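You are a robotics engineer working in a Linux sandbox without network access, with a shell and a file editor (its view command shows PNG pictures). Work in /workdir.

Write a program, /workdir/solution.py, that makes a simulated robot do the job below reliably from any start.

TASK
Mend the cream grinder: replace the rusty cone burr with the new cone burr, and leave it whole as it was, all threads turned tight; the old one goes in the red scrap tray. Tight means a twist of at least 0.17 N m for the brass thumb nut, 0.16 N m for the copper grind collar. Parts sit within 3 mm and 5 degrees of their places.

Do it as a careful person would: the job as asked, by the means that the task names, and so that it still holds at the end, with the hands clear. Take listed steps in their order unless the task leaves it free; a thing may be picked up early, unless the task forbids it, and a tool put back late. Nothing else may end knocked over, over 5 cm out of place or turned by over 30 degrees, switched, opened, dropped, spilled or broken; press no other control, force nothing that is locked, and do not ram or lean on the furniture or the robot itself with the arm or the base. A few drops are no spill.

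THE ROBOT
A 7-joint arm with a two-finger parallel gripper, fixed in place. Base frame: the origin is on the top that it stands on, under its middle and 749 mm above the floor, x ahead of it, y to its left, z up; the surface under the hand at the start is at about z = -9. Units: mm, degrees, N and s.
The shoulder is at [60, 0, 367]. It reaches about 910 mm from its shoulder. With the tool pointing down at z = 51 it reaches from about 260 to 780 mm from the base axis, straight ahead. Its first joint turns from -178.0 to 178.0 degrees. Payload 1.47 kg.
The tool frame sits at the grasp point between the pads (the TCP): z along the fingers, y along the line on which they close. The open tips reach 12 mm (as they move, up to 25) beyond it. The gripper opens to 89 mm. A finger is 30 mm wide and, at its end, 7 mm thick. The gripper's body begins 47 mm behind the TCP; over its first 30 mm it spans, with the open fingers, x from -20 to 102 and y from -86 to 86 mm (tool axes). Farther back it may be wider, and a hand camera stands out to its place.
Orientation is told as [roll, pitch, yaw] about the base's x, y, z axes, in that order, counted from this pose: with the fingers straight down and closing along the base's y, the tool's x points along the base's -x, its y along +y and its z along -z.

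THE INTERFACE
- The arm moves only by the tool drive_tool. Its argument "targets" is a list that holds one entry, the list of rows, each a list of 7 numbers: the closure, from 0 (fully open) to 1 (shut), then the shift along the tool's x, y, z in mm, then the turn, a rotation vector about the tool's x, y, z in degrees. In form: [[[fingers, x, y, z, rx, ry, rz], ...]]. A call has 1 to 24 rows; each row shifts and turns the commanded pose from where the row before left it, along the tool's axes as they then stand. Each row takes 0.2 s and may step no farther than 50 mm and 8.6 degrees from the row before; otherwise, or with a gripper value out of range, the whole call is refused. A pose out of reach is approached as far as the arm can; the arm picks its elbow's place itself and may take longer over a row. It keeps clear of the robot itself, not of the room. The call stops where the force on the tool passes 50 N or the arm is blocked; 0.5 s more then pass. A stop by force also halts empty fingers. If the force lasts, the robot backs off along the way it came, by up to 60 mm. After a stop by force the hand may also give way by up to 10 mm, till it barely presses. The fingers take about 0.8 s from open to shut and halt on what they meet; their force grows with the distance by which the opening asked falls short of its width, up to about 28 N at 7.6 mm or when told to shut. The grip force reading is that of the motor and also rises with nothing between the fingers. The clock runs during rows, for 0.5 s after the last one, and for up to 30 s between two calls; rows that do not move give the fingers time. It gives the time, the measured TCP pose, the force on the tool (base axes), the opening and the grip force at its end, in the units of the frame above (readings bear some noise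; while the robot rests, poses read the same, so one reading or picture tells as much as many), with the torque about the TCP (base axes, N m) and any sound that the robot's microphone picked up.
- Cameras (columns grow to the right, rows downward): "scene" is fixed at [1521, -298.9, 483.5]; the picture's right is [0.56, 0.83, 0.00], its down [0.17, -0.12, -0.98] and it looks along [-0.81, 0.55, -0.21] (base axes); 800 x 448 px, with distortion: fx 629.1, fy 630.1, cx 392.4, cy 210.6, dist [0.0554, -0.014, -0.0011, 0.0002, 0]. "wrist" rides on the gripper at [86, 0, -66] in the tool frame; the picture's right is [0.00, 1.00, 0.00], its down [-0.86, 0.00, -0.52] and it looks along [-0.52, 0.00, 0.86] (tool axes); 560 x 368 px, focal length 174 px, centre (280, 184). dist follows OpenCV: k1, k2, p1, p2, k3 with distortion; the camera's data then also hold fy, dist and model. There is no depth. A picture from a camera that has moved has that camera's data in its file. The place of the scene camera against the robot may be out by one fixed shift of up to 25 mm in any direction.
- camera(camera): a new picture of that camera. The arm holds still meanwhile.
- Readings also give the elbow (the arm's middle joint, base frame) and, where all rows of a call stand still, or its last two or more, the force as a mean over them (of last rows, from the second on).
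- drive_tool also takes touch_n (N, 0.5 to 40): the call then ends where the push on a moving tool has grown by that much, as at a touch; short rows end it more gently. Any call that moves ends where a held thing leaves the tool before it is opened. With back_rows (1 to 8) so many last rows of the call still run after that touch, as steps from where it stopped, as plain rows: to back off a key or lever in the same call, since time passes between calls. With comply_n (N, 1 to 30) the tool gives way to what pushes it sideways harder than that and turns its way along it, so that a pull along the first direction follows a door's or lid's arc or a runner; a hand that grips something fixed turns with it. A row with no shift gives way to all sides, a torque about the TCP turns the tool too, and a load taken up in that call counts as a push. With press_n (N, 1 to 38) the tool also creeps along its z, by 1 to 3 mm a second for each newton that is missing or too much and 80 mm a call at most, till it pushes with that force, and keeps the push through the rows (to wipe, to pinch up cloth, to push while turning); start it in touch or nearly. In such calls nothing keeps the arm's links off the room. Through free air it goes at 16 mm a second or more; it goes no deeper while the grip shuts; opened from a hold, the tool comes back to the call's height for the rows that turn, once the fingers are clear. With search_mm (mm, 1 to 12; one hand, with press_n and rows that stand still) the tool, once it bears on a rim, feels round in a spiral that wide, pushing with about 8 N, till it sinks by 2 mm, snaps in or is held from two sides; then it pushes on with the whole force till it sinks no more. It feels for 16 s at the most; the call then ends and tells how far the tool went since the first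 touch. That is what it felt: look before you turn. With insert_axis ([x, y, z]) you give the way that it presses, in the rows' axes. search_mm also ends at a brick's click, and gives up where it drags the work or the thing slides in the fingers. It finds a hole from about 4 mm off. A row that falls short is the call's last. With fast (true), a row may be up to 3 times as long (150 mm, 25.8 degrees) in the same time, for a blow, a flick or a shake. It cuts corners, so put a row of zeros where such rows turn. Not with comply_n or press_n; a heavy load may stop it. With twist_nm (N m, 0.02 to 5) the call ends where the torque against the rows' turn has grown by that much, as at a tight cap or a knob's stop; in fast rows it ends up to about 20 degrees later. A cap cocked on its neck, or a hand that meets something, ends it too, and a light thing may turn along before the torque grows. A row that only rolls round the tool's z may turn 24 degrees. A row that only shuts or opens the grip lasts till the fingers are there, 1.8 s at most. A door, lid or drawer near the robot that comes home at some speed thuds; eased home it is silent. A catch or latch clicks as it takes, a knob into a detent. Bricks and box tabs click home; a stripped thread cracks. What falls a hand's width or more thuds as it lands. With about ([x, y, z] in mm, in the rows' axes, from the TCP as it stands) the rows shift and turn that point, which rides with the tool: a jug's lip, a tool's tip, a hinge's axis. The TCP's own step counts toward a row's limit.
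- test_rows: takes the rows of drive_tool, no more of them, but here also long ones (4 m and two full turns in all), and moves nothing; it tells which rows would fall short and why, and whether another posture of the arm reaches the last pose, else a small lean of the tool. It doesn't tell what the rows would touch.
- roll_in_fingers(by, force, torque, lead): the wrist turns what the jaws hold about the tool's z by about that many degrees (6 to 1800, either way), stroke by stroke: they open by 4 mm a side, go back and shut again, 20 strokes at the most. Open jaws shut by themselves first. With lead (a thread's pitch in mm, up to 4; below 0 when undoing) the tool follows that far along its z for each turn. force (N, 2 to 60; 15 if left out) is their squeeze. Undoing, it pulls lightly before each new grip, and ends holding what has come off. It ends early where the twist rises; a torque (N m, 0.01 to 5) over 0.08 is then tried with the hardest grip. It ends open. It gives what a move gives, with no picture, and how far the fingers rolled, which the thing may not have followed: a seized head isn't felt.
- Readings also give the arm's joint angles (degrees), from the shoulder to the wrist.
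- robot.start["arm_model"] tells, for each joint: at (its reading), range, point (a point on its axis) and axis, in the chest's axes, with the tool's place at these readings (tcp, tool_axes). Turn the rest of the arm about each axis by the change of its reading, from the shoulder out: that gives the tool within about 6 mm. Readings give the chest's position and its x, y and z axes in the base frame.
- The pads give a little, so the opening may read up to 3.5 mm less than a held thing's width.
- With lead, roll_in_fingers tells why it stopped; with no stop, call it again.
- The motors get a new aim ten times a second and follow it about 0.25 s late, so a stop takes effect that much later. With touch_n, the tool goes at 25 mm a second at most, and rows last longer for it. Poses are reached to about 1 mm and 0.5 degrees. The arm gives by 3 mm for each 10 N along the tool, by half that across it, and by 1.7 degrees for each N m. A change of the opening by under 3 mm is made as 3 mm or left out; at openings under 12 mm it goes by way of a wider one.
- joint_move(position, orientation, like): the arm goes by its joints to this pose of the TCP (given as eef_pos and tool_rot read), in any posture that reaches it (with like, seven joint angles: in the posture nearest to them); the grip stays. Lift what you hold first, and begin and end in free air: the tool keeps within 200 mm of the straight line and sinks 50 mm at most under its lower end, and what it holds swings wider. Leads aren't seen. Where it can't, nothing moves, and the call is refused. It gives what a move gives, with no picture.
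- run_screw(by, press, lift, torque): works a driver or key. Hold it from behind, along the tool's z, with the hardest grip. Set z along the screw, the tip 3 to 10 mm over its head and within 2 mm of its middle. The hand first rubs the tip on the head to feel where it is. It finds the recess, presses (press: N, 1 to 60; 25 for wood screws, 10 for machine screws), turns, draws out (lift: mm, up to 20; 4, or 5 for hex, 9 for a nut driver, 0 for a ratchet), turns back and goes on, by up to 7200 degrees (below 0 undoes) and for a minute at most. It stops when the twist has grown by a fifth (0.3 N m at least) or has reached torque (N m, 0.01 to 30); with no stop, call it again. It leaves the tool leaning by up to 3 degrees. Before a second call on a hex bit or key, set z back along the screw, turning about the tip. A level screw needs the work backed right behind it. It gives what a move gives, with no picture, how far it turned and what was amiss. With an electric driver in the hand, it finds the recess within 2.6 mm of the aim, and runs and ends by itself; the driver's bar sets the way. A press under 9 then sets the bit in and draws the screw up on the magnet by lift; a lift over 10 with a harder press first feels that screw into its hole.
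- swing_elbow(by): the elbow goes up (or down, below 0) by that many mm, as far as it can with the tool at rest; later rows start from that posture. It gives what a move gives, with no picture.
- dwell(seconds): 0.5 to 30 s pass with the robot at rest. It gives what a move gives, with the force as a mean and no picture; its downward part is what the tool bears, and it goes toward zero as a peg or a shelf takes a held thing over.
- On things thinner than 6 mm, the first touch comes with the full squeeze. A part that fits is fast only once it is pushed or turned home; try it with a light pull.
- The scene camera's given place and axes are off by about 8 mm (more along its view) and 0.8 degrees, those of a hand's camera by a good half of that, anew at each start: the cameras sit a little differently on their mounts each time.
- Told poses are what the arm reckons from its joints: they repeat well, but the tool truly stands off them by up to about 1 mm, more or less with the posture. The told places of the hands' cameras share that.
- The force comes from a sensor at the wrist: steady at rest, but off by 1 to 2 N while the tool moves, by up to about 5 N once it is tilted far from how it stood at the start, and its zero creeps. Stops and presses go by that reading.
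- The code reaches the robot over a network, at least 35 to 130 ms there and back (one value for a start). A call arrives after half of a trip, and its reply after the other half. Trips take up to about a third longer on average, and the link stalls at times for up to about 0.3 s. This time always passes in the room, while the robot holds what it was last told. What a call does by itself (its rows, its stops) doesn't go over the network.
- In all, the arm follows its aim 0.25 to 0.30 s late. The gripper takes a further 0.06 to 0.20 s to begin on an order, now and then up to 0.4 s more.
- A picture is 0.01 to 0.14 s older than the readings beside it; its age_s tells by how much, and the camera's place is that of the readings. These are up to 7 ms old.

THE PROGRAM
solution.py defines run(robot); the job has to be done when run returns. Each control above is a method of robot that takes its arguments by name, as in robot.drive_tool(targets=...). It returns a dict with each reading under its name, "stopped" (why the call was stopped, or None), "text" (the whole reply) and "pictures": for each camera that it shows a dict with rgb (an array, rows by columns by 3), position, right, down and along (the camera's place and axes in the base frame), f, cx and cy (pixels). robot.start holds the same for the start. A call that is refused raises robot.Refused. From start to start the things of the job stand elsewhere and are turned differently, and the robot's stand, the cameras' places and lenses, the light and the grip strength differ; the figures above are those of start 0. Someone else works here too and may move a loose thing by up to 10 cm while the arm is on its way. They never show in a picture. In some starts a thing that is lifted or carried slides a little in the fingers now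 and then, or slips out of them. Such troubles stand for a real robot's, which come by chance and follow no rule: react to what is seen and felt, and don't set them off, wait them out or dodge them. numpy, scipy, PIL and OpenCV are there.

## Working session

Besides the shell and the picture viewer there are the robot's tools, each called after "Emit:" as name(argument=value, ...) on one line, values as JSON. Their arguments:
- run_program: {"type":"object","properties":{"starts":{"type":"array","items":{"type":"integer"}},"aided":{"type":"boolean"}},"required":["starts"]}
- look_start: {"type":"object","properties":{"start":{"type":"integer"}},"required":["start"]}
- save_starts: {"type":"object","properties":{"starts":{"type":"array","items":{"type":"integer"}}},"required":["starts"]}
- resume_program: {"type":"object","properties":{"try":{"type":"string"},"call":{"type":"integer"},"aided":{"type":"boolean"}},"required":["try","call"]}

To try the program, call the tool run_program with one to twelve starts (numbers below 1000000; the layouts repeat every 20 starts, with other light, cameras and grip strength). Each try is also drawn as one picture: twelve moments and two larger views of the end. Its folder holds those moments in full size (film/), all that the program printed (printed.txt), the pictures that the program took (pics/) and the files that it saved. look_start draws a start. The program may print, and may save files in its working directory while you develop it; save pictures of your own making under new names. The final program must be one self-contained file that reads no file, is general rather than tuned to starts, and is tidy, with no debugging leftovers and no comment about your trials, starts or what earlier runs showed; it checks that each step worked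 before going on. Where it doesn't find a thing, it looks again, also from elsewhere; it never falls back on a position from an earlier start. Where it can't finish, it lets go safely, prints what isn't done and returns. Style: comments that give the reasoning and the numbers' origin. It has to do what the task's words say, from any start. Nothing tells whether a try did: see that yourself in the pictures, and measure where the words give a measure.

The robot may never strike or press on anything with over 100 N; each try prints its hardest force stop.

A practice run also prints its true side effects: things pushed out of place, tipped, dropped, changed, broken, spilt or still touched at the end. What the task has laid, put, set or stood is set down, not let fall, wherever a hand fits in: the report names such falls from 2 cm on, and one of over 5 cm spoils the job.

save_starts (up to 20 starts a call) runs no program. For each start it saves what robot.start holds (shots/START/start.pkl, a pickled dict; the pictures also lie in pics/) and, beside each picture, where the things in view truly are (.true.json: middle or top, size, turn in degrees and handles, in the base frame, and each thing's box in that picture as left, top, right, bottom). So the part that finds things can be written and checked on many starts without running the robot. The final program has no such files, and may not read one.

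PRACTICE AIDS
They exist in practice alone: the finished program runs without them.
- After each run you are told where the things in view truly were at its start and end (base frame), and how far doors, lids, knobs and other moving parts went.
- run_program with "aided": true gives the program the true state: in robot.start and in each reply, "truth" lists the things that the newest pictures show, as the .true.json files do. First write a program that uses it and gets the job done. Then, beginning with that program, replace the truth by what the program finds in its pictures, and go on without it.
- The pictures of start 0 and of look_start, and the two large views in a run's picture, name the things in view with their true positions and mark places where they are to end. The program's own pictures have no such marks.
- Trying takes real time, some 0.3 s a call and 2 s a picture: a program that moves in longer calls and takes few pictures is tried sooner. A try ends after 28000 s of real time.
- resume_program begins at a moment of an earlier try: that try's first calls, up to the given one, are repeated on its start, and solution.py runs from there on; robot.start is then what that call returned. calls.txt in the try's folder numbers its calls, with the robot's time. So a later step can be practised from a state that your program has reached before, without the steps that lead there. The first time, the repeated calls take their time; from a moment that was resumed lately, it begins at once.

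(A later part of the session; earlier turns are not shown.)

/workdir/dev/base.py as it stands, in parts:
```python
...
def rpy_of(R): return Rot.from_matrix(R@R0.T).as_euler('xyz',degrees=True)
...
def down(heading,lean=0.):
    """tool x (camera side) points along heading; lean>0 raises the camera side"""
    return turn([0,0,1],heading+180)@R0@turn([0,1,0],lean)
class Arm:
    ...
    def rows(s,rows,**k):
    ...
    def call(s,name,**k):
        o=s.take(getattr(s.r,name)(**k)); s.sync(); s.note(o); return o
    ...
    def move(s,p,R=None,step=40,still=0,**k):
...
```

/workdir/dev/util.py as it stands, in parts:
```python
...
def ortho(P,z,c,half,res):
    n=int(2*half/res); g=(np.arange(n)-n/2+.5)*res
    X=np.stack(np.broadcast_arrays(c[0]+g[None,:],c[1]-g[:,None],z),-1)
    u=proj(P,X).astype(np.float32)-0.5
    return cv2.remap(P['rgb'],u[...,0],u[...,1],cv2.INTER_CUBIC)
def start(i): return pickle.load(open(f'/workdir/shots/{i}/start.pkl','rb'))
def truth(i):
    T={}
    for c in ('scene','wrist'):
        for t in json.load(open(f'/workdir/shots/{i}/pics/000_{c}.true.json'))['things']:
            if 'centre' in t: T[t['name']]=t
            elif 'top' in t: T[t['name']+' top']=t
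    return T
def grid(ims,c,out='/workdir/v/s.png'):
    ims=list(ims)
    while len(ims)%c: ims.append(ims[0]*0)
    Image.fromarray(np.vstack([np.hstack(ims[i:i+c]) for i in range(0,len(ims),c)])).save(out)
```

```bash
cd /workdir; d=$(ls -d runs/* | tail -1); cut -c1-200 $d/printed.txt | sed 's/\.0\b//g; s/  */ /g; s/, /,/g' | head -n -18; tail -1 $d/calls.txt
```

```text
new p [215.1 61.9 51.2] yaw 150.2 F [0.7,0.3,0.2] Tz 0 w 19.9 28.1 | [710,273,21] -136 1 5
over p [ -0.3 -0.7 240.1] yaw -154 F [0.6,0.2,-0.5] Tz 0 w 19.9 28.1 | [495,211,210] -80 1 194
new c off 3,0,0 from [3.8 0.1] p [ 3.4 -0.4 229.4] yaw -154.1 F [-0.2,-0.2,1] Tz 0 w 19.6 27.6 STOP | [498,211,200] -88 1 185
new c off 0,2,0 from [2.1 1.7] p [ 0.9 1.5 229.4] yaw -154 F [1,0.2,0.4] Tz 0 w 19.6 27.6 STOP | [496,213,200] -87 1 185
new c off 1.5,0,0 from [1.4 1.6] p [ 1.4 1.1 229.4] yaw -153.8 F [0.6,0.8,0.9] Tz 0.01 w 19.6 28.2 STOP | [496,212,200] -87 1 185
new c off 0,0,0 from [1.7 0.1] p [ 1. -0.3 229.4] yaw -153.9 F [0.6,0.9,0.7] Tz 0 w 19.6 28.1 STOP | [496,211,200] -87 0 185
 real burr 37.6
on p [ -0.1 -0.4 204.8] yaw -153.9 F [0.8,0.2,0.6] Tz 0 w 44.8 0.1 | [496,211,200] -87 0 185
nut p [-115.3 -230.4 20.8] yaw -179.8 F [0.6,0.3,0.2] Tz 0 w 0 19.3 | [495,210,178] 169 0 172
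over p [ 0.1 1. 224.5] yaw -153.6 F [0.8,0.2,0] Tz 0 w 0 19.3 | [495,210,178] 169 0 172
nut off 3,0,0 from [3.8 0.4] p [ 3.4 0.1 209.1] yaw -153.8 F [0,0.5,1.5] Tz 0 w 0 19.2 STOP | [495,210,178] 169 0 172
nut off 0,2,0 from [1. 1.] p [ 0.2 1.8 208.9] yaw -153.8 F [0,0.2,1.2] Tz 0 w 0 19.6 STOP | [495,210,178] 167 0 172
nut off 1.5,0,0 from [1.8 1. ] p [ 1.8 0.3 208.9] yaw -153.9 F [0,-0.4,1.6] Tz -0.01 w 0 19.6 STOP | [495,210,178] 168 0 172
nut off 0,1,0 from [1.7 0.4] p [ 0.7 1. 209. ] yaw -153.8 F [1,-0.1,0.9] Tz 0 w 0 19.1 STOP | [495,210,178] 168 0 172
nut off 0,0,0 from [0.4 0.7] p [ -0.1 0.3 209.2] yaw -153.8 F [-0.2,-0.2,1.9] Tz -0.01 w 0 22.1 STOP | [495,210,178] 168 0 172
seated p [ 0.2 0.5 208.8] yaw -3.5 F [-0.1,0.8,3.1] Tz -0.01 w 0 22.4 STOP | [495,210,178] 170 0 172
pushed p [ 0.2 0.5 208.8] yaw -3.4 F [-1.4,1.6,5.1] Tz -0.01 w 0 21.8 | [495,210,178] 170 0 172
spun 0 p [ 0.1 -1.6 208. ] yaw 56.1 F [-0.9,-1.9,6.6] Tz -0.02 w 0 21.4 | [495,210,177] -114 0 171
spun 1 p [ 0.7 1.4 207.8] yaw 154.9 F [-0.2,0.6,1.6] Tz 0 w 0 22.8 STOP | [495,210,177] 57 0 170
stopped in row 10: the held thing left the tool; the commanded pose is now the measured one
 real nut 107.1
t p [ 1. 0.9 207.8] yaw 150.5 F [0.7,0.1,0.4] Tz 0 w 0 22.6 | [495,210,177] 57 0 170
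t p [ 1. 0.9 207.7] yaw 146.7 F [0.3,0.2,0.6] Tz 0 w 0 22.4 | [495,210,177] 57 0 170
t p [ 1. 0.9 207.7] yaw 142.5 F [0.7,0.1,0.7] Tz 0 w 0 22.8 | [495,210,177] 57 0 170
t p [ 1. 0.9 207.7] yaw 138.6 F [0.8,0.1,0.4] Tz 0 w 0 22.5 | [495,210,177] 57 0 170
t p [ 1. 0.9 207.7] yaw 134.5 F [0.6,0.1,0.3] Tz 0 w 0 23 | [495,210,177] 57 0 170
t p [ 1.1 0.9 207.7] yaw 130.6 F [0.6,0.2,0.5] Tz 0 w 0 22.9 | [495,210,177] 57 0 170
t p [ 1.1 0.8 207.7] yaw 126.7 F [0.1,0.3,0.9] Tz 0 w 0 22.6 | [495,210,177] 57 0 170
t p [ 1.1 0.9 207.7] yaw 122.7 F [0.8,0.2,0.2] Tz 0 w 0 22.8 | [495,210,177] 57 0 170
t p [ 1.1 1. 207.7] yaw 118.7 F [0.4,0.5,0.2] Tz 0 w 0 23.2 | [495,210,177] 57 0 170
t p [ 1.1 0.9 207.7] yaw 114.8 F [0.8,0,0.5] Tz 0 w 0 22.4 | [495,210,177] 57 0 170
t p [ 1.1 0.9 207.7] yaw 110.7 F [0.5,0,0.4] Tz 0 w 0 22.4 | [495,210,177] 57 0 170
t p [ 1.1 0.9 207.7] yaw 106.6 F [0.5,0.2,0.5] Tz -0.01 w 0 22.6 | [495,210,177] 57 0 170
t p [ 1.1 1. 207.7] yaw 102.6 F [0.5,0.2,0.4] Tz 0 w 0 22.7 | [495,210,177] 57 0 170
t p [ 1.1 0.9 207.7] yaw 98.8 F [0.4,0.3,0.4] Tz 0 w 0 22.9 | [495,210,177] 57 0 170
done p [ 0.7 0.8 225.7] yaw 98.8 F [0.3,-0.1,0.1] Tz -0.01 w 61.9 0.1 | [495,210,177] 55 0 170
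ring p [ -33.8 -229.8 31.1] yaw -179.9 F [0.2,0.2,0.4] Tz -0.01 w 43.1 27.6 | [462,-19,5] 0 0 -6
over p [ 0.4 -0.1 229.9] yaw 141.9 F [0.3,0,0.3] Tz 0 w 0 22.6 | [452,-9,5] 14 0 -6
ring off 0,0,20 from [ 0.8 -0.2] p [ 1.2 0.1 207.8] yaw 162.2 F [-0.3,-0.1,2.2] Tz -0.01 w 0 22.8 STOP | [452,-9,5] 14 0 -6
ring off 0,0,8 from [ 2.8 -0.1] p [ 2.6 -0.1 208. ] yaw 158.2 F [-1.5,-0.5,3.9] Tz -0.01 w 0 22.8 STOP | [452,-9,5] 14 0 -6
ring off 0,0,4 from [3.2 0.1] p [ 3.1 0. 208. ] yaw 154.5 F [-2.3,-0.8,4.8] Tz -0.02 w 0 22.9 STOP | [452,-9,5] 14 0 -6
ring off 3,0,0 from [ 3.1 -0.1] p [ 3.3 0. 207.9] yaw 151.6 F [-1.7,-0.4,5.1] Tz -0.01 w 0 22.6 STOP | [452,-9,5] 14 0 -6
ring off 0,2,0 from [4.4 0.2] p [ 4.4 0.2 208. ] yaw 149.3 F [-1.6,-1.6,5.8] Tz -0.01 w 0 22.7 STOP | [452,-9,5] 14 0 -6
ring off 0,0,0 from [4. 0.1] p [ 4. 0.1 208. ] yaw 147.1 F [-2.5,-1.7,6.1] Tz -0.02 w 0 22.4 STOP | [452,-9,5] 14 0 -6
done p [ -0.1 0.4 224.1] yaw 146.9 F [0.2,0.3,0.1] Tz -0.01 w 80.4 0.1 | [452,-9,5] 14 0 -6
 real ring 180.7
coll p [ 67. -229.2 27. ] yaw 179.9 F [0.2,0.5,0.9] Tz -0.01 w 58.7 27.3 | [563,-18,11] 117 0 -6
over p [ 0.3 0.3 230.4] yaw -154.1 F [0.2,0,-0.6] Tz 0 w 58.7 27.7 | [495,212,214] 143 0 197
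coll off 3,0,0 from [3.4 0.2] p [ 2.9 -0.4 178.3] yaw -154.2 F [0,-0.3,-0.9] Tz 0 w 58 26.4 STOP | [497,210,166] 150 5 145
coll off 0,2,0 from [0.5 2.1] p [ 0.2 1.9 177. ] yaw -154.2 F [0.4,0.3,-0.5] Tz 0 w 58 27.6 STOP | [494,213,165] 150 4 145
coll off 0,0,0 from [-0.1 0.2] p [ 0.9 -0.8 172.5] yaw -154.2 F [1.5,0.2,-1.6] Tz -0.03 w 58 27.2 STOP | [496,210,160] 150 0 143
seated p [ 0.6 -0.3 174.9] yaw -4.3 F [-0.1,-0.1,1] Tz -0.01 w 58 28 STOP | [496,211,162] -60 3 143
pushed p [ 0.6 -0.2 174.8] yaw -4.3 F [-0.5,-0.1,2.9] Tz -0.01 w 58 27.6 | [496,211,162] -60 3 143
spun 0 p [ 1.5 -0.7 175.7] yaw 55.6 F [0.2,-1.9,6.5] Tz 0.05 w 58 26.9 | [496,211,163] 0 0 146
spun 1 p [ -4.8 1.7 171. ] yaw 56.5 F [-9.3,1,3.8] Tz 0.01 w 58 25.6 | [489,212,158] 68 0 141
spun 2 p [ -2.9 -4.8 171.3] yaw -65 F [-1.2,-1.4,0.8] Tz -0.02 w 58.7 27.6 STOP | [489,212,158] 75 0 141
stopped in row 4: the torque grew by the amount asked; the commanded pose is now the measured one
t p [ -3.3 -4.9 171.3] yaw -68.5 F [-2.8,-2.4,1.6] Tz 0.05 w 58.7 27.5 | [489,212,158] 72 0 141
t p [ -3.8 -4.9 171.3] yaw -72.6 F [-2.9,-2.5,1.4] Tz 0.05 w 58.7 27.4 | [489,212,158] 67 0 141
t p [ -4.2 -5. 171.3] yaw -76.7 F [-4.8,-4.1,3.2] Tz 0.07 w 58.7 27.3 | [489,212,158] 63 0 141
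t p [ -4.5 -5.2 171.2] yaw -80.4 F [-5.9,-3.1,3] Tz 0.07 w 58.7 27.7 | [489,212,158] 60 0 141
t p [ -4.9 -5.2 171.2] yaw -84.7 F [-5.7,-2.8,2.7] Tz 0.07 w 58.7 27.6 | [489,212,158] 55 0 141
t p [ -5.1 -4.9 171.2] yaw -88.8 F [-7.4,-4.4,4.2] Tz 0.08 w 58.7 27.2 | [489,212,158] 51 0 141
t p [ -5.4 -4.8 171.3] yaw -92.5 F [-7.5,-4.3,4.3] Tz 0.07 w 58.7 27.3 | [489,212,158] 48 0 141
t p [ -5.8 -4.6 171.5] yaw -96.3 F [-8.6,-3.4,4.4] Tz 0.09 w 58.7 27.4 | [490,212,158] 44 0 141
t p [ -6.1 -4.4 171.5] yaw -100.4 F [-9.2,-3.5,4.5] Tz 0.08 w 58.7 27.5 | [490,212,158] 40 0 141
t p [ -6.9 -4.7 171.2] yaw -104.4 F [-9.7,-3.9,4.7] Tz 0.07 w 58.7 27.1 | [489,212,158] 36 0 141
t p [ -7.1 -4.3 171.3] yaw -108.3 F [-10.9,-2.9,4.8] Tz 0.08 w 58.7 28 | [490,212,158] 32 0 141
t p [ -7.7 -4.1 171.3] yaw -112.4 F [-11,-2.9,5.2] Tz 0.05 w 58.7 27.4 | [489,212,158] 28 0 141
t p [ -7.5 -3.6 171.5] yaw -116.5 F [-13,-2.6,6.4] Tz 0.06 w 58.7 28.2 | [490,213,158] 24 0 141
t p [ -7.1 -3.1 171.5] yaw -120.3 F [-11.8,-2.1,6.3] Tz 0.07 w 58.7 27 | [490,213,159] 20 0 141
done p [ 4.2 0.2 225.2] yaw -120.4 F [0.2,-0.1,0.1] Tz 0 w 80 0 | [489,213,158] 20 0 141
 real coll 315.7
hopper p [-136.9 -338.7 39.3] yaw -179.9 F [0.2,0.2,0.3] Tz 0.01 w 57.2 27.2 | [359,-128,16] -36 0 -6
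over p [ 0.6 -1.8 237. ] yaw -154.1 F [0.3,-0.1,-0.4] Tz 0 w 57.2 27.5 | [496,209,214] -10 0 191
hopper off 4,0,0 from [ 5.9 -0.3] p [ 5.7 -0.9 227.4] yaw -154.1 F [0.2,0.1,-0.1] Tz 0 w 57.2 26.8 STOP | [500,210,206] -9 4 181
hopper off 0,3,0 from [ 3.6 -0.4] p [ 3.4 -0.4 227.5] yaw -154.3 F [0,0,0.6] Tz 0.01 w 57.2 27.3 STOP | [498,211,206] -9 4 181
hopper off 2,0,0 from [ 6. -0.3] p [ 7.4 -0.8 227.3] yaw -154.1 F [0.1,-0.6,1] Tz 0.01 w 57.2 26.9 STOP | [502,210,205] -9 3 181
hopper off 0,0,0 from [4.8 0.7] p [ 4.9 0.8 227.2] yaw -154.2 F [0.2,0,0.2] Tz 0 w 57.2 27.4 STOP | [499,212,205] -9 3 181
done p [ 3.8 2.3 251.5] yaw -154.2 F [0.7,-0.3,-0.3] Tz 0 w 80.4 0.1 | [503,211,201] -14 18 170
 real hopper 356.2
bellows p [ -37.2 -340.2 37. ] yaw -179.9 F [-1.4,0.6,5.2] Tz -0.01 w 50 19.2 | [459,-129,15] -35 0 -6
over p [ 0.3 -1.3 270. ] yaw -154.1 F [0.3,-0.3,0.3] Tz 0 w 52.1 0 | [459,-129,15] -35 0 -6
bellows off 4,0,0 from [4.6 0.2] p [ 4.3 -0.1 237.1] yaw -154 F [0.4,0,0.2] Tz 0 w 52.1 0 | [459,-129,15] -35 0 -6
bellows off 0,3,0 from [-0.3 3.1] p [ -0.5 3.2 236.8] yaw -154 F [0.5,0.2,0.4] Tz 0 w 52.1 0 | [459,-129,15] -35 0 -6
bellows off 2,0,0 from [2.2 0.1] p [ 1.9 -0.2 236.8] yaw -154 F [0.5,-0.1,0.2] Tz 0 w 52.1 0.1 | [459,-129,15] -35 0 -6
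bellows off 0,0,0 from [ 0.4 -0.2] p [ -0.1 -0.3 237. ] yaw -154 F [0.3,0.2,0.4] Tz 0.01 w 52.1 0.1 | [459,-129,15] -35 0 -6
done p [ 0.1 0.7 286.4] yaw -154.1 F [0.4,0,-0.1] Tz -0.01 w 80 0 | [459,-129,15] -35 0 -6
 real bellows 403.5
lid p [ 64.4 -339.9 35.5] yaw -179.9 F [0.2,0.1,0.5] Tz -0.01 w 17.7 27.6 | [561,-129,8] -37 0 -6
over p [ 1.3 -1.2 301.3] yaw -153.9 F [0.5,0,-0.1] Tz 0 w 17.7 28.2 | [497,211,274] -11 0 259
lid off 4,0,0 from [ 4.9 -1.4] p [ 4. -0.4 270.9] yaw -153.9 F [0.2,0.1,0.3] Tz 0.01 w 17.7 28 | [500,211,244] -11 0 229
441 654.1 s camera
```

```bash
cd /workdir/dev; cat > e6.py <<'EOF'
def spin(a,deg,lead=0,**k):
    n=int(np.ceil(abs(deg)/24))
    return a.rows([[a.c,0,0,lead*deg/360/n,0,0,deg/n]]*n,**k)
def run(robot):
    a=Arm(robot); t0=time.time(); z0=-6
    def b(tag):
        o=a.last; print(tag,o['clock'],'e',a.p-a.cp,'r',np.degrees(Rot.from_matrix(a.R@a.cR.T).as_rotvec()).round(1),'F',o['ft_force'],'w',o['opening'],'q1,7',a.q[[0,6]],(o['stopped'] or '')[:20])
    def jm(p,h):
        a.call('joint_move',position=[float(v) for v in p],orientation=list(rpy_of(down(h))),like=[0,0,0,100,0,80,0]); a.cp=np.array(p,float); a.cR=down(h)
    jm([500,0,150],0); b('jm'); a.c=0.7
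    a.move([500,0,24]); b('down')
    for i in range(2):
        a.move([500,0,16],step=1); b('push3')
        a.rows([[a.c,0,0,0,0,0,0]]); b('zero')
        a.rows([[a.c,2,0,0,0,0,0]]); b('x2')
        a.rows([[a.c,-2,0,0,0,0,0]]); b('x-2')
        a.move([500,0,24]); b('up')
    spin(a,-150); b('spin')
    for i in range(2):
        spin(a,300,1); b('spin+'); spin(a,-300); b('spin-')
    try: a.rows([[a.c,0,0,0,0,0,50]]*6,fast=True); b('fast')
    except robot.Refused as e: print(e); a.rows([[a.c,0,0,0,0,0,25]]*12,fast=True); b('fast25')
    spin(a,-150); b('mid')
    jm([500,0,40],0); b('jm short'); jm([500,0,40],-150); b('jm turn');jm([500,0,40],150); b('jm turn 300'); jm([500,0,40],0); b('jm')
    rng=np.random.default_rng(0)
    for i in range(8):
        a.move([500+rng.normal(),rng.normal(),40+(i%2)*6-3],step=2); b('small')
    a.move([500,0,200],step=49); b('long')
    a.rows([[a.c,0,0,80,0,0,0]]*2,fast=True); b('fastdown')
    a.rows([[0.2,0,0,0,0,0,0],[0.2,0,0,-20,0,0,0]]); b('open+up')
    print(time.time()-t0)
EOF
cat base.py e6.py > ../solution.py
```

```text
(no output)
```

Emit:
run_program(starts=[4,24,44], aided=true)

```text
start 4: the program ran to its end; ended at 60 s after 35 calls; force stops 1, the hardest at 60 N; side effects: none; picture: runs/007_start4/film.png
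truly, at the start (base frame, mm): cream grinder middle [483.0, 195.0, 85.0], turned -38.0 degrees; new cone burr middle [710.0, 272.0, 21.0], turned -136.0 degrees; dosing hopper middle [495.0, 210.0, 184.0], turned -38.0 degrees; bellows middle [495.0, 210.0, 220.0], turned -38.0 degrees; bellows lid middle [495.0, 210.0, 248.0], turned -38.0 degrees; copper grind collar middle [495.0, 210.0, 154.0], turned -38.0 degrees; red scrap tray top [271.0, 275.0, -2.0], turned -10.0 degrees
truly, at the end (base frame, mm): cream grinder middle [483.0, 195.0, 85.0], turned -38.0 degrees; new cone burr middle [710.0, 272.0, 21.0], turned -136.0 degrees; dosing hopper middle [495.0, 210.0, 184.0], turned -38.0 degrees; bellows middle [495.0, 210.0, 220.0], turned -38.0 degrees; bellows lid middle [495.0, 210.0, 248.0], turned -38.0 degrees; copper grind collar middle [495.0, 210.0, 154.0], turned -38.0 degrees; red scrap tray top [271.0, 275.0, -2.0], turned -10.0 degrees; spare part card middle [711.0, 233.0, 6.0], turned -8.0 degrees; red scrap tray middle [271.0, 275.0, 6.0], turned -10.0 degrees
x2 13.6 e [-1.6 -0.4  3.1] r [ 0.   0.1 -0.1] F [-5.4, 0.6, 9.4] w 26.4 q1,7 [ 24.3 -28.5] 
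x-2 14.4 e [ 0.4 -0.3  3.1] r [ 0.   0.  -0.1] F [-3.1, 0.5, 8.1] w 26.4 q1,7 [ 24.2 -28.5] 
up 15.5 e [-0.3  0.2 -0.3] r [0.1 0.  0. ] F [0.2, 0.0, -0.2] w 26.0 q1,7 [ 24.7 -28.2] 
spin 17.5 e [-0.1 -0.4 -0.1] r [-0.1  0.3  0.1] F [0.5, 0.1, 0.2] w 26.0 q1,7 [  -6.  -142.8] 
spin+ 20.6 e [ 0.3   0.   -0.27] r [ 0.  -0.2 -0.2] F [0.1, 0.4, 0.0] w 26.0 q1,7 [ 48.8 104.6] 
spin- 23.8 e [ 0.    0.7  -0.27] r [ 0.1 -0.   0.5] F [0.4, 0.3, -0.5] w 26.0 q1,7 [  -6.2 -142.9] 
spin+ 27.0 e [ 0.3  -0.1  -0.33] r [-0.  -0.1 -0.3] F [0.4, 0.3, 0.1] w 26.0 q1,7 [ 49.4 104.4] 
spin- 30.2 e [-0.1  -0.3  -1.53] r [-0.1  0.   0.3] F [0.2, 0.0, -0.1] w 26.0 q1,7 [  -4.7 -144.1] 
row 1 steps farther than a row can; nothing moved
fast25 33.4 e [ 0.2   0.4  -0.93] r [ 0.  0. -0.] F [0.2, 0.0, -0.2] w 26.0 q1,7 [ 49.  104.3] 
mid 35.3 e [ 0.5   0.4  -0.53] r [-0.3 -0.1  0.1] F [0.1, -0.1, -0.3] w 26.0 q1,7 [ 26.9 -29.6] 
jm short 36.3 e [-0.5  0.3  0. ] r [-0.  -0.1 -0.1] F [0.3, 0.0, -0.3] w 26.0 q1,7 [ 35.9 -33.6] 
jm turn 39.7 e [0.6 0.4 0.5] r [ 0.   0.  -0.2] F [0.2, 0.3, -0.1] w 26.0 q1,7 [65.3 99.8] 
jm turn 300 43.1 e [-36.4 -27.3 -22. ] r [ -12.7   31.4 -145.7] F [-1.3, -1.0, 4.0] w 23.6 q1,7 [-32.4 -18.3] the force on the too
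jm 45.3 e [0.3 0.4 0. ] r [-0.1 -0.1  0.1] F [0.5, 0.0, 0.1] w 26.0 q1,7 [ 35.7 -33.5] 
small 46.3 e [ 0.17 -0.17 -0.1 ] r [-0.1 -0.1 -0. ] F [1.0, 0.3, -0.2] w 26.0 q1,7 [ 35.2 -33.8] 
small 47.7 e [-0.04  0.8  -0.3 ] r [-0.1 -0.1  0.1] F [0.5, 0.0, -0.4] w 26.0 q1,7 [ 36. -33.] 
small 49.1 e [-0.06 -0.06 -0.2 ] r [-0.1 -0.1 -0. ] F [0.3, 0.0, -0.1] w 26.0 q1,7 [ 35.2 -33.7] 
small 50.5 e [ 0.2  -0.35 -0.3 ] r [-0.1 -0.1 -0. ] F [0.1, 0.2, 0.0] w 26.0 q1,7 [ 35.9 -32.8] 
small 51.8 e [ 0.5  -0.13 -0.1 ] r [-0.1 -0.1 -0. ] F [0.3, 0.3, 0.0] w 26.0 q1,7 [ 34.9 -33.9] 
small 53.2 e [-0.38  0.16 -0.3 ] r [-0.1 -0.1  0.1] F [0.1, 0.0, -0.2] w 26.0 q1,7 [ 35.8 -33. ] 
small 54.6 e [ 0.03 -0.28 -0.2 ] r [-0.1 -0.1 -0. ] F [0.3, 0.1, -0.1] w 26.0 q1,7 [ 34.9 -33.8] 
small 56.0 e [ 0.35 -0.27  0.  ] r [-0.1 -0.1  0.1] F [0.3, 0.3, -0.3] w 26.0 q1,7 [ 35.6 -33. ] 
long 57.5 e [ 0.  -0.5 -0.6] r [-0.1 -0.1 -0. ] F [0.2, 0.1, -0.4] w 26.0 q1,7 [58.1 -9.9] 
fastdown 58.6 e [-0.6  0.3 -0.8] r [-0.1  0.   0. ] F [0.0, 0.3, -0.2] w 26.0 q1,7 [ 36.2 -33.8] 
open+up 60.1 e [ 0.2 -0.1 -0.3] r [-0.1 -0.1 -0. ] F [0.0, 0.4, -0.8] w 70.9 q1,7 [ 38.6 -31.3] 
50.82030272483826

start 24: the program ran to its end; ended at 60 s after 35 calls; force stops 1, the hardest at 68 N; side effects: none; picture: runs/007_start24/film.png
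truly, at the start (base frame, mm): cream grinder middle [483.0, 195.0, 85.0], turned -38.0 degrees; new cone burr middle [710.0, 272.0, 21.0], turned -136.0 degrees; dosing hopper middle [495.0, 210.0, 185.0], turned -38.0 degrees; bellows middle [495.0, 210.0, 220.0], turned -38.0 degrees; bellows lid middle [495.0, 210.0, 249.0], turned -38.0 degrees; copper grind collar middle [495.0, 210.0, 154.0], turned -38.0 degrees; red scrap tray top [271.0, 275.0, -2.0], turned -10.0 degrees
truly, at the end (base frame, mm): cream grinder middle [483.0, 195.0, 85.0], turned -38.0 degrees; new cone burr middle [710.0, 272.0, 21.0], turned -136.0 degrees; dosing hopper middle [495.0, 210.0, 185.0], turned -38.0 degrees; bellows middle [495.0, 210.0, 220.0], turned -38.0 degrees; bellows lid middle [495.0, 210.0, 249.0], turned -38.0 degrees; copper grind collar middle [495.0, 210.0, 154.0], turned -38.0 degrees; red scrap tray top [271.0, 275.0, -2.0], turned -10.0 degrees; spare part card middle [711.0, 233.0, 6.0], turned -8.0 degrees; red scrap tray middle [271.0, 275.0, 6.0], turned -10.0 degrees
23.7 -28.5] 
x2 14.2 e [-1.7  0.   3.6] r [0.3 0.  0.2] F [-7.0, 0.6, 12.3] w 27.6 q1,7 [ 23.7 -28.5] 
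x-2 15.1 e [0.3 0.1 3.6] r [0.2 0.  0.2] F [-4.4, 0.3, 11.2] w 27.2 q1,7 [ 23.7 -28.5] 
up 15.9 e [-0.4 -0.1 -0.3] r [0.2 0.  0.2] F [-0.4, -0.2, 0.0] w 27.2 q1,7 [ 24.1 -28.1] 
spin 18.0 e [0.5 0.  0.8] r [-0.2 -0.2  0.2] F [0.1, 0.0, 0.2] w 27.2 q1,7 [  -5.6 -142.4] 
spin+ 21.2 e [ 0.1  -0.   -0.27] r [ 0.2 -0.1 -0.3] F [-0.1, 0.1, 0.0] w 27.2 q1,7 [ 48.7 104.5] 
spin- 24.4 e [ 0.1  -0.   -0.27] r [-0.2  0.   0.2] F [-0.3, -0.2, 0.1] w 27.2 q1,7 [  -4.7 -143.4] 
spin+ 27.6 e [ 0.1   0.2  -0.23] r [-0.2 -0.1 -0.3] F [-0.1, -0.1, 0.0] w 27.2 q1,7 [ 49.3 104.6] 
spin- 31.0 e [ 0.2   0.3  -1.13] r [-0.2  0.1  0.2] F [-0.2, -0.2, -0.1] w 27.2 q1,7 [  -5.3 -142.7] 
row 1 steps farther than a row can; nothing moved
fast25 34.1 e [ 0.7   0.1  -0.73] r [ 0.1 -0.2 -0.2] F [-0.2, -0.3, -0.2] w 27.2 q1,7 [ 49.4 103.9] 
mid 36.4 e [ 0.3  -0.4  -0.83] r [-0.1 -0.   0.1] F [-0.1, 0.2, -0.1] w 27.2 q1,7 [ 26.1 -29.7] 
jm short 37.4 e [-0.1 -0.4  0. ] r [-0.1 -0.   0.1] F [0.0, -0.1, 0.0] w 27.2 q1,7 [ 35.7 -33.6] 
jm turn 40.7 e [ 0.2 -0.2 -0.2] r [ 0.1 -0.  -0.2] F [-0.2, -0.3, -0.2] w 27.2 q1,7 [69.1 98.7] 
jm turn 300 42.6 e [-54.5  -8.6 -15.3] r [11.3 14.1 96.8] F [-1.6, -0.6, 3.1] w 27.6 q1,7 [60.8 71.8] the force on the too
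jm 45.4 e [-0.2 -0.2  0.1] r [0.2 0.  0.1] F [0.0, 0.0, -0.3] w 31.2 q1,7 [ 35.7 -34.1] 
small 46.4 e [ 0.17 -0.07 -0.1 ] r [0.2 0.  0. ] F [0.0, -0.2, 0.0] w 27.2 q1,7 [ 35.2 -34.4] 
small 47.8 e [-0.34 -0.1   0.2 ] r [ 0.2 -0.1  0.1] F [0.0, -0.2, -0.2] w 27.2 q1,7 [ 36.  -33.6] 
small 49.2 e [ 0.34  0.54 -0.3 ] r [0.2 0.  0. ] F [-0.1, -0.2, 0.2] w 27.2 q1,7 [ 35.2 -34.2] 
small 50.6 e [0.6  0.45 0.1 ] r [0.2 0.  0.1] F [-0.2, -0.1, -0.1] w 27.2 q1,7 [ 36.  -33.3] 
small 52.0 e [ 0.6  -0.23  0.3 ] r [0.2 0.  0.1] F [0.0, 0.0, 0.0] w 27.2 q1,7 [ 34.9 -34.4] 
small 53.5 e [ 0.62 -0.04 -0.2 ] r [0.2 0.  0.1] F [0.0, -0.1, 0.0] w 27.2 q1,7 [ 35.7 -33.5] 
small 54.9 e [-0.27 -0.28 -0.2 ] r [0.2 0.  0.1] F [0.0, -0.1, 0.0] w 26.8 q1,7 [ 34.9 -34.4] 
small 56.3 e [ 0.15 -0.27 -0.7 ] r [0.2 0.  0.1] F [0.0, -0.2, -0.2] w 26.8 q1,7 [ 35.5 -33.6] 
long 57.7 e [-0.4 -0.3  0.1] r [ 0.1 -0.1  0. ] F [-0.2, -0.3, -0.1] w 27.2 q1,7 [ 58.2 -10. ] 
fastdown 58.7 e [ 0.6 -0.9  0.4] r [ 0.1  0.1 -0. ] F [0.0, 0.0, 0.7] w 26.8 q1,7 [ 36.  -34.2] 
open+up 60.3 e [-0.1 -0.1 -0.4] r [0.2 0.  0.1] F [-0.1, -0.2, -0.1] w 71.2 q1,7 [ 38.4 -31.7] 
52.434998989105225

start 44: the program ran to its end; ended at 60 s after 35 calls; force stops 2, the hardest at 64 N; side effects: none; picture: runs/007_start44/film.png
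truly, at the start (base frame, mm): cream grinder middle [483.0, 195.0, 89.0], turned -38.0 degrees; new cone burr middle [710.0, 272.0, 25.0], turned -136.0 degrees; dosing hopper middle [495.0, 210.0, 189.0], turned -38.0 degrees; bellows middle [495.0, 210.0, 225.0], turned -38.0 degrees; bellows lid middle [495.0, 210.0, 253.0], turned -38.0 degrees; copper grind collar middle [495.0, 210.0, 159.0], turned -38.0 degrees; red scrap tray top [271.0, 275.0, 2.0], turned -9.0 degrees
truly, at the end (base frame, mm): cream grinder middle [483.0, 195.0, 89.0], turned -38.0 degrees; new cone burr middle [710.0, 272.0, 25.0], turned -136.0 degrees; dosing hopper middle [495.0, 210.0, 189.0], turned -38.0 degrees; bellows middle [495.0, 210.0, 225.0], turned -38.0 degrees; bellows lid middle [495.0, 210.0, 253.0], turned -38.0 degrees; copper grind collar middle [495.0, 210.0, 159.0], turned -38.0 degrees; red scrap tray top [271.0, 275.0, 2.0], turned -9.0 degrees; spare part card middle [711.0, 233.0, 10.0], turned -8.0 degrees; red scrap tray middle [271.0, 275.0, 11.0], turned -9.0 degrees; brown cake box front wall middle [329.0, -9.0, -290.0], turned to -0.0 degrees (shut 90.0, open 0.0); brown cake box left front ear middle [343.0, 106.0, -290.0], turned to -0.0 degrees (shut 90.0, open 0.0); brown cake box inner wall middle [276.0, -2.0, -290.0], turned to 0.0 degrees (shut 90.0, open 0.0)
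truly, parts that move: brown cake box front wall turns from 90 (shut) to 0 (open) degrees: -0 at the start, -0 to -0 on the way, -0 at the end; brown cake box left front ear turns from 90 (shut) to 0 (open) degrees: -0 at the start, -0 to -0 on the way, -0 at the end; brown cake box inner wall turns from 90 (shut) to 0 (open) degrees: 0 at the start, 0 to 0 on the way, 0 at the end
.3 -0.3  7.2] r [ 0.2  0.1 -0.1] F [-11.6, 0.8, 21.0] w 27.3 q1,7 [ 25.2 -28.8] 
x-2 15.8 e [-0.4 -0.2  7.3] r [ 0.2 -0.  -0.1] F [-7.2, 0.5, 18.7] w 27.3 q1,7 [ 25.2 -28.8] 
up 16.6 e [-0.4 -0.  -0.6] r [0.  0.1 0. ] F [-0.1, 0.4, 0.8] w 26.4 q1,7 [ 25.4 -28.5] 
spin 18.7 e [-0.3  0.9 -0.3] r [-0.1 -0.2  0.3] F [0.8, 0.8, -0.4] w 26.7 q1,7 [  -6.9 -141.3] 
spin+ 22.0 e [0.5  0.3  0.33] r [ 0.   0.  -0.5] F [-1.3, -0.2, 3.4] w 26.7 q1,7 [ 49.1 105.1] 
spin- 25.3 e [0.5  0.3  0.53] r [-0.2 -0.3  0.3] F [1.6, 0.3, 2.3] w 26.4 q1,7 [  -6.1 -142. ] 
spin+ 28.6 e [ 0.5  -0.1   1.17] r [ 0.   0.  -0.2] F [0.2, 0.1, 5.3] w 26.7 q1,7 [ 49.6 104.4] 
spin- 31.9 e [0.4  0.8  1.27] r [ 0.1 -0.   0.3] F [0.0, 1.4, 5.9] w 26.7 q1,7 [  -5.6 -143.2] 
row 1 steps farther than a row can; nothing moved
fast25 35.1 e [ 0.5  -0.4   1.07] r [ 0.   0.  -0.2] F [0.6, -0.4, 5.5] w 26.7 q1,7 [ 50.  104.1] 
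mid 37.2 e [1.1  0.9  1.07] r [ 0.  -0.1  0.3] F [2.4, 1.2, 5.3] w 26.7 q1,7 [ 26.2 -29.6] 
jm short 38.2 e [-0.5  0.2 -0.3] r [0. 0. 0.] F [0.3, 0.5, 0.0] w 26.7 q1,7 [ 35.7 -33.7] 
jm turn 40.4 e [-27.8  -7.5 -15. ] r [ 3.2  4.  77.1] F [0.4, 1.3, 0.2] w 38.9 q1,7 [54.2 27.1] the force on the too
jm turn 300 41.9 e [-31.  -18.3 -13.8] r [ 11.8  -2.4 152.3] F [-1.7, 0.0, 4.2] w 29.9 q1,7 [41.5 14.5] the force on the too
jm 43.8 e [-0.2 -0.3 -0.2] r [ 0.2 -0.1  0.1] F [0.2, -0.1, -0.2] w 32.8 q1,7 [ 35.6 -34.2] 
small 44.8 e [-0.13 -0.57 -0.5 ] r [ 0.2 -0.1  0.1] F [0.2, -0.2, 0.0] w 26.7 q1,7 [ 35.1 -34.6] 
small 46.4 e [0.26 0.2  0.  ] r [ 0.2 -0.1  0.1] F [0.3, -0.3, -0.1] w 26.7 q1,7 [ 36.  -33.6] 
small 47.8 e [-0.16  0.14  0.1 ] r [ 0.2 -0.1  0.1] F [0.3, -0.1, -0.1] w 26.7 q1,7 [ 35.2 -34.3] 
small 49.3 e [ 0.1   0.05 -0.5 ] r [ 0.2 -0.1  0.1] F [0.4, -0.3, -0.2] w 26.7 q1,7 [ 35.9 -33.5] 
small 50.8 e [ 0.5  -0.43 -0.5 ] r [ 0.2 -0.1  0.1] F [0.5, -0.1, -0.2] w 26.7 q1,7 [ 34.8 -34.6] 
small 52.2 e [0.12 0.06 0.  ] r [ 0.2 -0.1  0.1] F [0.4, 0.0, -0.1] w 26.7 q1,7 [ 35.7 -33.6] 
small 53.7 e [ 0.23 -0.78 -0.2 ] r [ 0.2 -0.1  0.1] F [0.3, -0.1, -0.1] w 26.7 q1,7 [ 34.8 -34.5] 
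small 55.2 e [0.25 0.33 0.5 ] r [ 0.2 -0.1  0.1] F [0.1, -0.2, -0.1] w 26.7 q1,7 [ 35.6 -33.6] 
long 56.7 e [-0.2 -0.7 -0.1] r [ 0.2 -0.2  0. ] F [0.4, -0.3, -0.1] w 26.7 q1,7 [ 58.3 -10.3] 
fastdown 57.9 e [-0.4 -0.3 -0.4] r [0.2 0.  0.1] F [0.4, -0.4, -0.2] w 26.7 q1,7 [ 36.5 -34.7] 
open+up 59.8 e [-0.2 -0.6 -0.7] r [ 0.2 -0.1  0.1] F [0.3, -0.2, -0.2] w 71.3 q1,7 [ 38.8 -32.3] 
52.16388177871704
```

```bash
cd /workdir; ls runs; cut -c1-200 runs/*_start24/printed.txt | sed 's/\.0\b//g; s/  */ /g; s/, /,/g'; tail -qn1 runs/00[789]*/printed.txt
```

```text
002_start4
003_start4
004_start4
005_start4
006_start4
007_start24
007_start4
007_start44
jm 3.6 e [ 0.1 0.2 -0.1] r [-0.2 -0. 0.3] F [-0.1,0.1,0.1] w 88.7 q1,7 [ 40.1 -13. ] 
down 5 e [ 0.2 -0.1 -0.2] r [0.2 0. 0.1] F [0,0.2,0.2] w 27.2 q1,7 [ 24.4 -28.4] 
push3 7.2 e [ 0.2 -0.2 3.7] r [0.2 0. 0.2] F [-4.5,0.2,10.9] w 27.2 q1,7 [ 23.9 -28.7] 
zero 8 e [ 0.2 -0.2 3.7] r [0.2 0. 0.2] F [-4.6,0.3,10.9] w 27.2 q1,7 [ 23.9 -28.7] 
x2 8.8 e [-1.8 -0.3 3.7] r [0.3 0. 0.2] F [-7.3,0.6,12.3] w 27.6 q1,7 [ 23.8 -28.7] 
x-2 9.6 e [ 0.7 -0.2 3.7] r [ 0.2 -0.1 0.1] F [-1.9,-0.1,9.5] w 27.2 q1,7 [ 23.8 -28.6] 
up 10.4 e [-0.9 0.1 -0.3] r [0.2 0. 0.2] F [0,0,0] w 27.2 q1,7 [ 24.3 -28.3] 
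push3 12.7 e [0.3 0.1 3.6] r [0.2 0. 0.2] F [-4.2,0.3,10.8] w 27.2 q1,7 [ 23.7 -28.5] 
zero 13.4 e [0.3 0.1 3.6] r [0.2 0. 0.2] F [-4.4,0.2,10.9] w 27.2 q1,7 [ 23.7 -28.5] 
x2 14.2 e [-1.7 0. 3.6] r [0.3 0. 0.2] F [-7,0.6,12.3] w 27.6 q1,7 [ 23.7 -28.5] 
x-2 15.1 e [0.3 0.1 3.6] r [0.2 0. 0.2] F [-4.4,0.3,11.2] w 27.2 q1,7 [ 23.7 -28.5] 
up 15.9 e [-0.4 -0.1 -0.3] r [0.2 0. 0.2] F [-0.4,-0.2,0] w 27.2 q1,7 [ 24.1 -28.1] 
spin 18 e [0.5 0. 0.8] r [-0.2 -0.2 0.2] F [0.1,0,0.2] w 27.2 q1,7 [ -5.6 -142.4] 
spin+ 21.2 e [ 0.1 -0. -0.27] r [ 0.2 -0.1 -0.3] F [-0.1,0.1,0] w 27.2 q1,7 [ 48.7 104.5] 
spin- 24.4 e [ 0.1 -0. -0.27] r [-0.2 0. 0.2] F [-0.3,-0.2,0.1] w 27.2 q1,7 [ -4.7 -143.4] 
spin+ 27.6 e [ 0.1 0.2 -0.23] r [-0.2 -0.1 -0.3] F [-0.1,-0.1,0] w 27.2 q1,7 [ 49.3 104.6] 
spin- 31 e [ 0.2 0.3 -1.13] r [-0.2 0.1 0.2] F [-0.2,-0.2,-0.1] w 27.2 q1,7 [ -5.3 -142.7] 
row 1 steps farther than a row can; nothing moved
fast25 34.1 e [ 0.7 0.1 -0.73] r [ 0.1 -0.2 -0.2] F [-0.2,-0.3,-0.2] w 27.2 q1,7 [ 49.4 103.9] 
mid 36.4 e [ 0.3 -0.4 -0.83] r [-0.1 -0. 0.1] F [-0.1,0.2,-0.1] w 27.2 q1,7 [ 26.1 -29.7] 
jm short 37.4 e [-0.1 -0.4 0. ] r [-0.1 -0. 0.1] F [0,-0.1,0] w 27.2 q1,7 [ 35.7 -33.6] 
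jm turn 40.7 e [ 0.2 -0.2 -0.2] r [ 0.1 -0. -0.2] F [-0.2,-0.3,-0.2] w 27.2 q1,7 [69.1 98.7] 
jm turn 300 42.6 e [-54.5 -8.6 -15.3] r [11.3 14.1 96.8] F [-1.6,-0.6,3.1] w 27.6 q1,7 [60.8 71.8] the force on the too
jm 45.4 e [-0.2 -0.2 0.1] r [0.2 0. 0.1] F [0,0,-0.3] w 31.2 q1,7 [ 35.7 -34.1] 
small 46.4 e [ 0.17 -0.07 -0.1 ] r [0.2 0. 0. ] F [0,-0.2,0] w 27.2 q1,7 [ 35.2 -34.4] 
small 47.8 e [-0.34 -0.1 0.2 ] r [ 0.2 -0.1 0.1] F [0,-0.2,-0.2] w 27.2 q1,7 [ 36. -33.6] 
small 49.2 e [ 0.34 0.54 -0.3 ] r [0.2 0. 0. ] F [-0.1,-0.2,0.2] w 27.2 q1,7 [ 35.2 -34.2] 
small 50.6 e [0.6 0.45 0.1 ] r [0.2 0. 0.1] F [-0.2,-0.1,-0.1] w 27.2 q1,7 [ 36. -33.3] 
small 52 e [ 0.6 -0.23 0.3 ] r [0.2 0. 0.1] F [0,0,0] w 27.2 q1,7 [ 34.9 -34.4] 
small 53.5 e [ 0.62 -0.04 -0.2 ] r [0.2 0. 0.1] F [0,-0.1,0] w 27.2 q1,7 [ 35.7 -33.5] 
small 54.9 e [-0.27 -0.28 -0.2 ] r [0.2 0. 0.1] F [0,-0.1,0] w 26.8 q1,7 [ 34.9 -34.4] 
small 56.3 e [ 0.15 -0.27 -0.7 ] r [0.2 0. 0.1] F [0,-0.2,-0.2] w 26.8 q1,7 [ 35.5 -33.6] 
long 57.7 e [-0.4 -0.3 0.1] r [ 0.1 -0.1 0. ] F [-0.2,-0.3,-0.1] w 27.2 q1,7 [ 58.2 -10. ] 
fastdown 58.7 e [ 0.6 -0.9 0.4] r [ 0.1 0.1 -0. ] F [0,0,0.7] w 26.8 q1,7 [ 36. -34.2] 
open+up 60.3 e [-0.1 -0.1 -0.4] r [0.2 0. 0.1] F [-0.1,-0.2,-0.1] w 71.2 q1,7 [ 38.4 -31.7] 
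52.434998989105225
52.434998989105225
50.82030272483826
52.16388177871704
```

Emit:
save_starts(starts=[20,21,22,23,25,26,27,28,29,30,31,32,33,34,35,36,37,38,39,48])

```text
shots/20: start.pkl, pics/000_scene.true.json, pics/000_wrist.true.json
shots/21: start.pkl, pics/000_scene.true.json, pics/000_wrist.true.json
shots/22: start.pkl, pics/000_scene.true.json, pics/000_wrist.true.json
shots/23: start.pkl, pics/000_scene.true.json, pics/000_wrist.true.json
shots/25: start.pkl, pics/000_scene.true.json, pics/000_wrist.true.json
shots/26: start.pkl, pics/000_scene.true.json, pics/000_wrist.true.json
shots/27: start.pkl, pics/000_scene.true.json, pics/000_wrist.true.json
shots/28: start.pkl, pics/000_scene.true.json, pics/000_wrist.true.json
shots/29: start.pkl, pics/000_scene.true.json, pics/000_wrist.true.json
shots/30: start.pkl, pics/000_scene.true.json, pics/000_wrist.true.json
shots/31: start.pkl, pics/000_scene.true.json, pics/000_wrist.true.json
shots/32: start.pkl, pics/000_scene.true.json, pics/000_wrist.true.json
shots/33: start.pkl, pics/000_scene.true.json, pics/000_wrist.true.json
shots/34: start.pkl, pics/000_scene.true.json, pics/000_wrist.true.json
shots/35: start.pkl, pics/000_scene.true.json, pics/000_wrist.true.json
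shots/36: start.pkl, pics/000_scene.true.json, pics/000_wrist.true.json
shots/37: start.pkl, pics/000_scene.true.json, pics/000_wrist.true.json
shots/38: start.pkl, pics/000_scene.true.json, pics/000_wrist.true.json
shots/39: start.pkl, pics/000_scene.true.json, pics/000_wrist.true.json
shots/48: start.pkl, pics/000_scene.true.json, pics/000_wrist.true.json
```

```bash
cd /workdir/dev; python3 -c "
from util import *
import os
for i in [20, 21, 22, 23, 25, 26, 27, 28, 29, 30, 31, 32, 33, 34, 35, 36, 37, 38, 39, 48]:
    T=truth(i);U=truth(i%20); t=T.get('new cone burr');u=U['new cone burr']
    print(i,t and (t['centre'],t['yaw'],t['tilt']),(u['centre'],u['yaw'],u['tilt']),T['cream grinder']['foot_top_z'][0],start(i)['eef_pos'],start(i)['pictures']['wrist']['f'])
ims=[]
for i,z in ((13,100),(0,100),(6,100),(13,70),(0,70),(6,70)):
    im=ortho(start(i)['pictures']['wrist'],z,(0,0),300,1.25)
    for k in range(-300,301,50):
        u=int((k+300)/1.25); cv2.line(im,(u,0),(u,480),(0,255,0) if k else (255,0,0),1); cv2.line(im,(0,u),(480,u),(0,255,0) if k else (255,0,0),1)
    ims.append(im)
grid(ims,3)
"
```

```text
20 ([512.0, 445.0, 4.0], -77.0, 100) ([512.0, 445.0, 3.0], -77.0, 100) -8.0 [391.8, 14.2, 414.4] 173.7
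21 ([686.0, 389.0, 10.0], -103.0, 100) ([686.0, 389.0, 7.0], -103.0, 100) -2.0 [407.5, 205.1, 389.5] 173.7
22 ([372.0, 189.0, 25.0], 11.0, 0) ([372.0, 189.0, 23.0], 11.0, 0) -2.0 [233.8, 450.9, 399.3] 173.7
23 ([562.0, 369.0, 19.0], 63.0, 0) ([562.0, 369.0, 20.0], 63.0, 0) -8.0 [53.7, 369.0, 484.6] 173.7
25 ([249.0, 64.0, 26.0], 178.0, 0) ([249.0, 64.0, 21.0], 178.0, 0) -1.0 [375.8, 134.1, 405.4] 173.7
26 ([412.0, -67.0, 23.0], 130.0, 0) ([231.0, 113.0, 18.0], 130.0, 0) -4.0 [366.0, 388.6, 435.8] 173.7
27 ([802.0, 180.0, 20.0], -147.0, 0) ([802.0, 180.0, 25.0], -147.0, 0) -7.0 [297.0, 120.4, 469.4] 173.7
28 ([806.0, -161.0, 16.0], -106.0, 31) ([806.0, -161.0, 19.0], -106.0, 31) -4.0 [333.6, 269.8, 491.3] 173.7
29 ([736.0, 237.0, 17.0], 73.0, 0) ([736.0, 237.0, 22.0], 73.0, 0) -10.0 [371.9, 383.2, 416.1] 173.7
30 ([741.0, 162.0, 9.0], 13.0, 100) ([741.0, 162.0, 4.0], 13.0, 100) -4.0 [354.7, 31.9, 450.4] 173.7
31 ([693.0, 353.0, 5.0], -13.0, 100) ([693.0, 353.0, 9.0], -13.0, 100) -7.0 [145.1, 486.2, 383.2] 173.7
32 ([611.0, 287.0, 8.0], -76.0, 100) ([611.0, 287.0, 9.0], -76.0, 100) -4.0 [392.9, 89.1, 490.8] 173.7
33 ([298.0, 311.0, 22.0], -125.0, 0) ([298.0, 311.0, 23.0], -125.0, 0) -5.0 [230.1, 352.5, 442.7] 173.7
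34 ([159.0, -406.0, 10.0], -49.0, 100) ([400.0, -175.0, 4.0], -4.0, 100) -2.0 [366.4, -282.9, 414.7] 173.7
35 ([734.0, -258.0, 21.0], -71.0, 0) ([734.0, -258.0, 18.0], -71.0, 0) -6.0 [256.5, -276.2, 453.6] 173.7
36 ([413.0, -99.0, 26.0], -6.0, 0) ([307.0, 267.0, 23.0], 39.0, 0) -1.0 [428.0, -116.5, 465.6] 173.7
37 ([772.0, 206.0, 21.0], -26.0, 0) ([692.0, -400.0, 20.0], -71.0, 0) -6.0 [306.5, 239.0, 458.0] 173.7
38 ([685.0, -333.0, 22.0], -142.0, 0) ([685.0, -333.0, 23.0], -142.0, 0) -5.0 [142.1, -356.2, 440.1] 173.7
39 ([550.0, 528.0, 11.0], -141.0, 100) ([550.0, 528.0, 12.0], -141.0, 100) -1.0 [195.1, 344.3, 447.3] 173.7
48 ([807.0, -160.0, 11.0], -106.0, 31) ([806.0, -161.0, 19.0], -106.0, 31) -9.0 [391.5, -17.7, 420.0] 173.7
```

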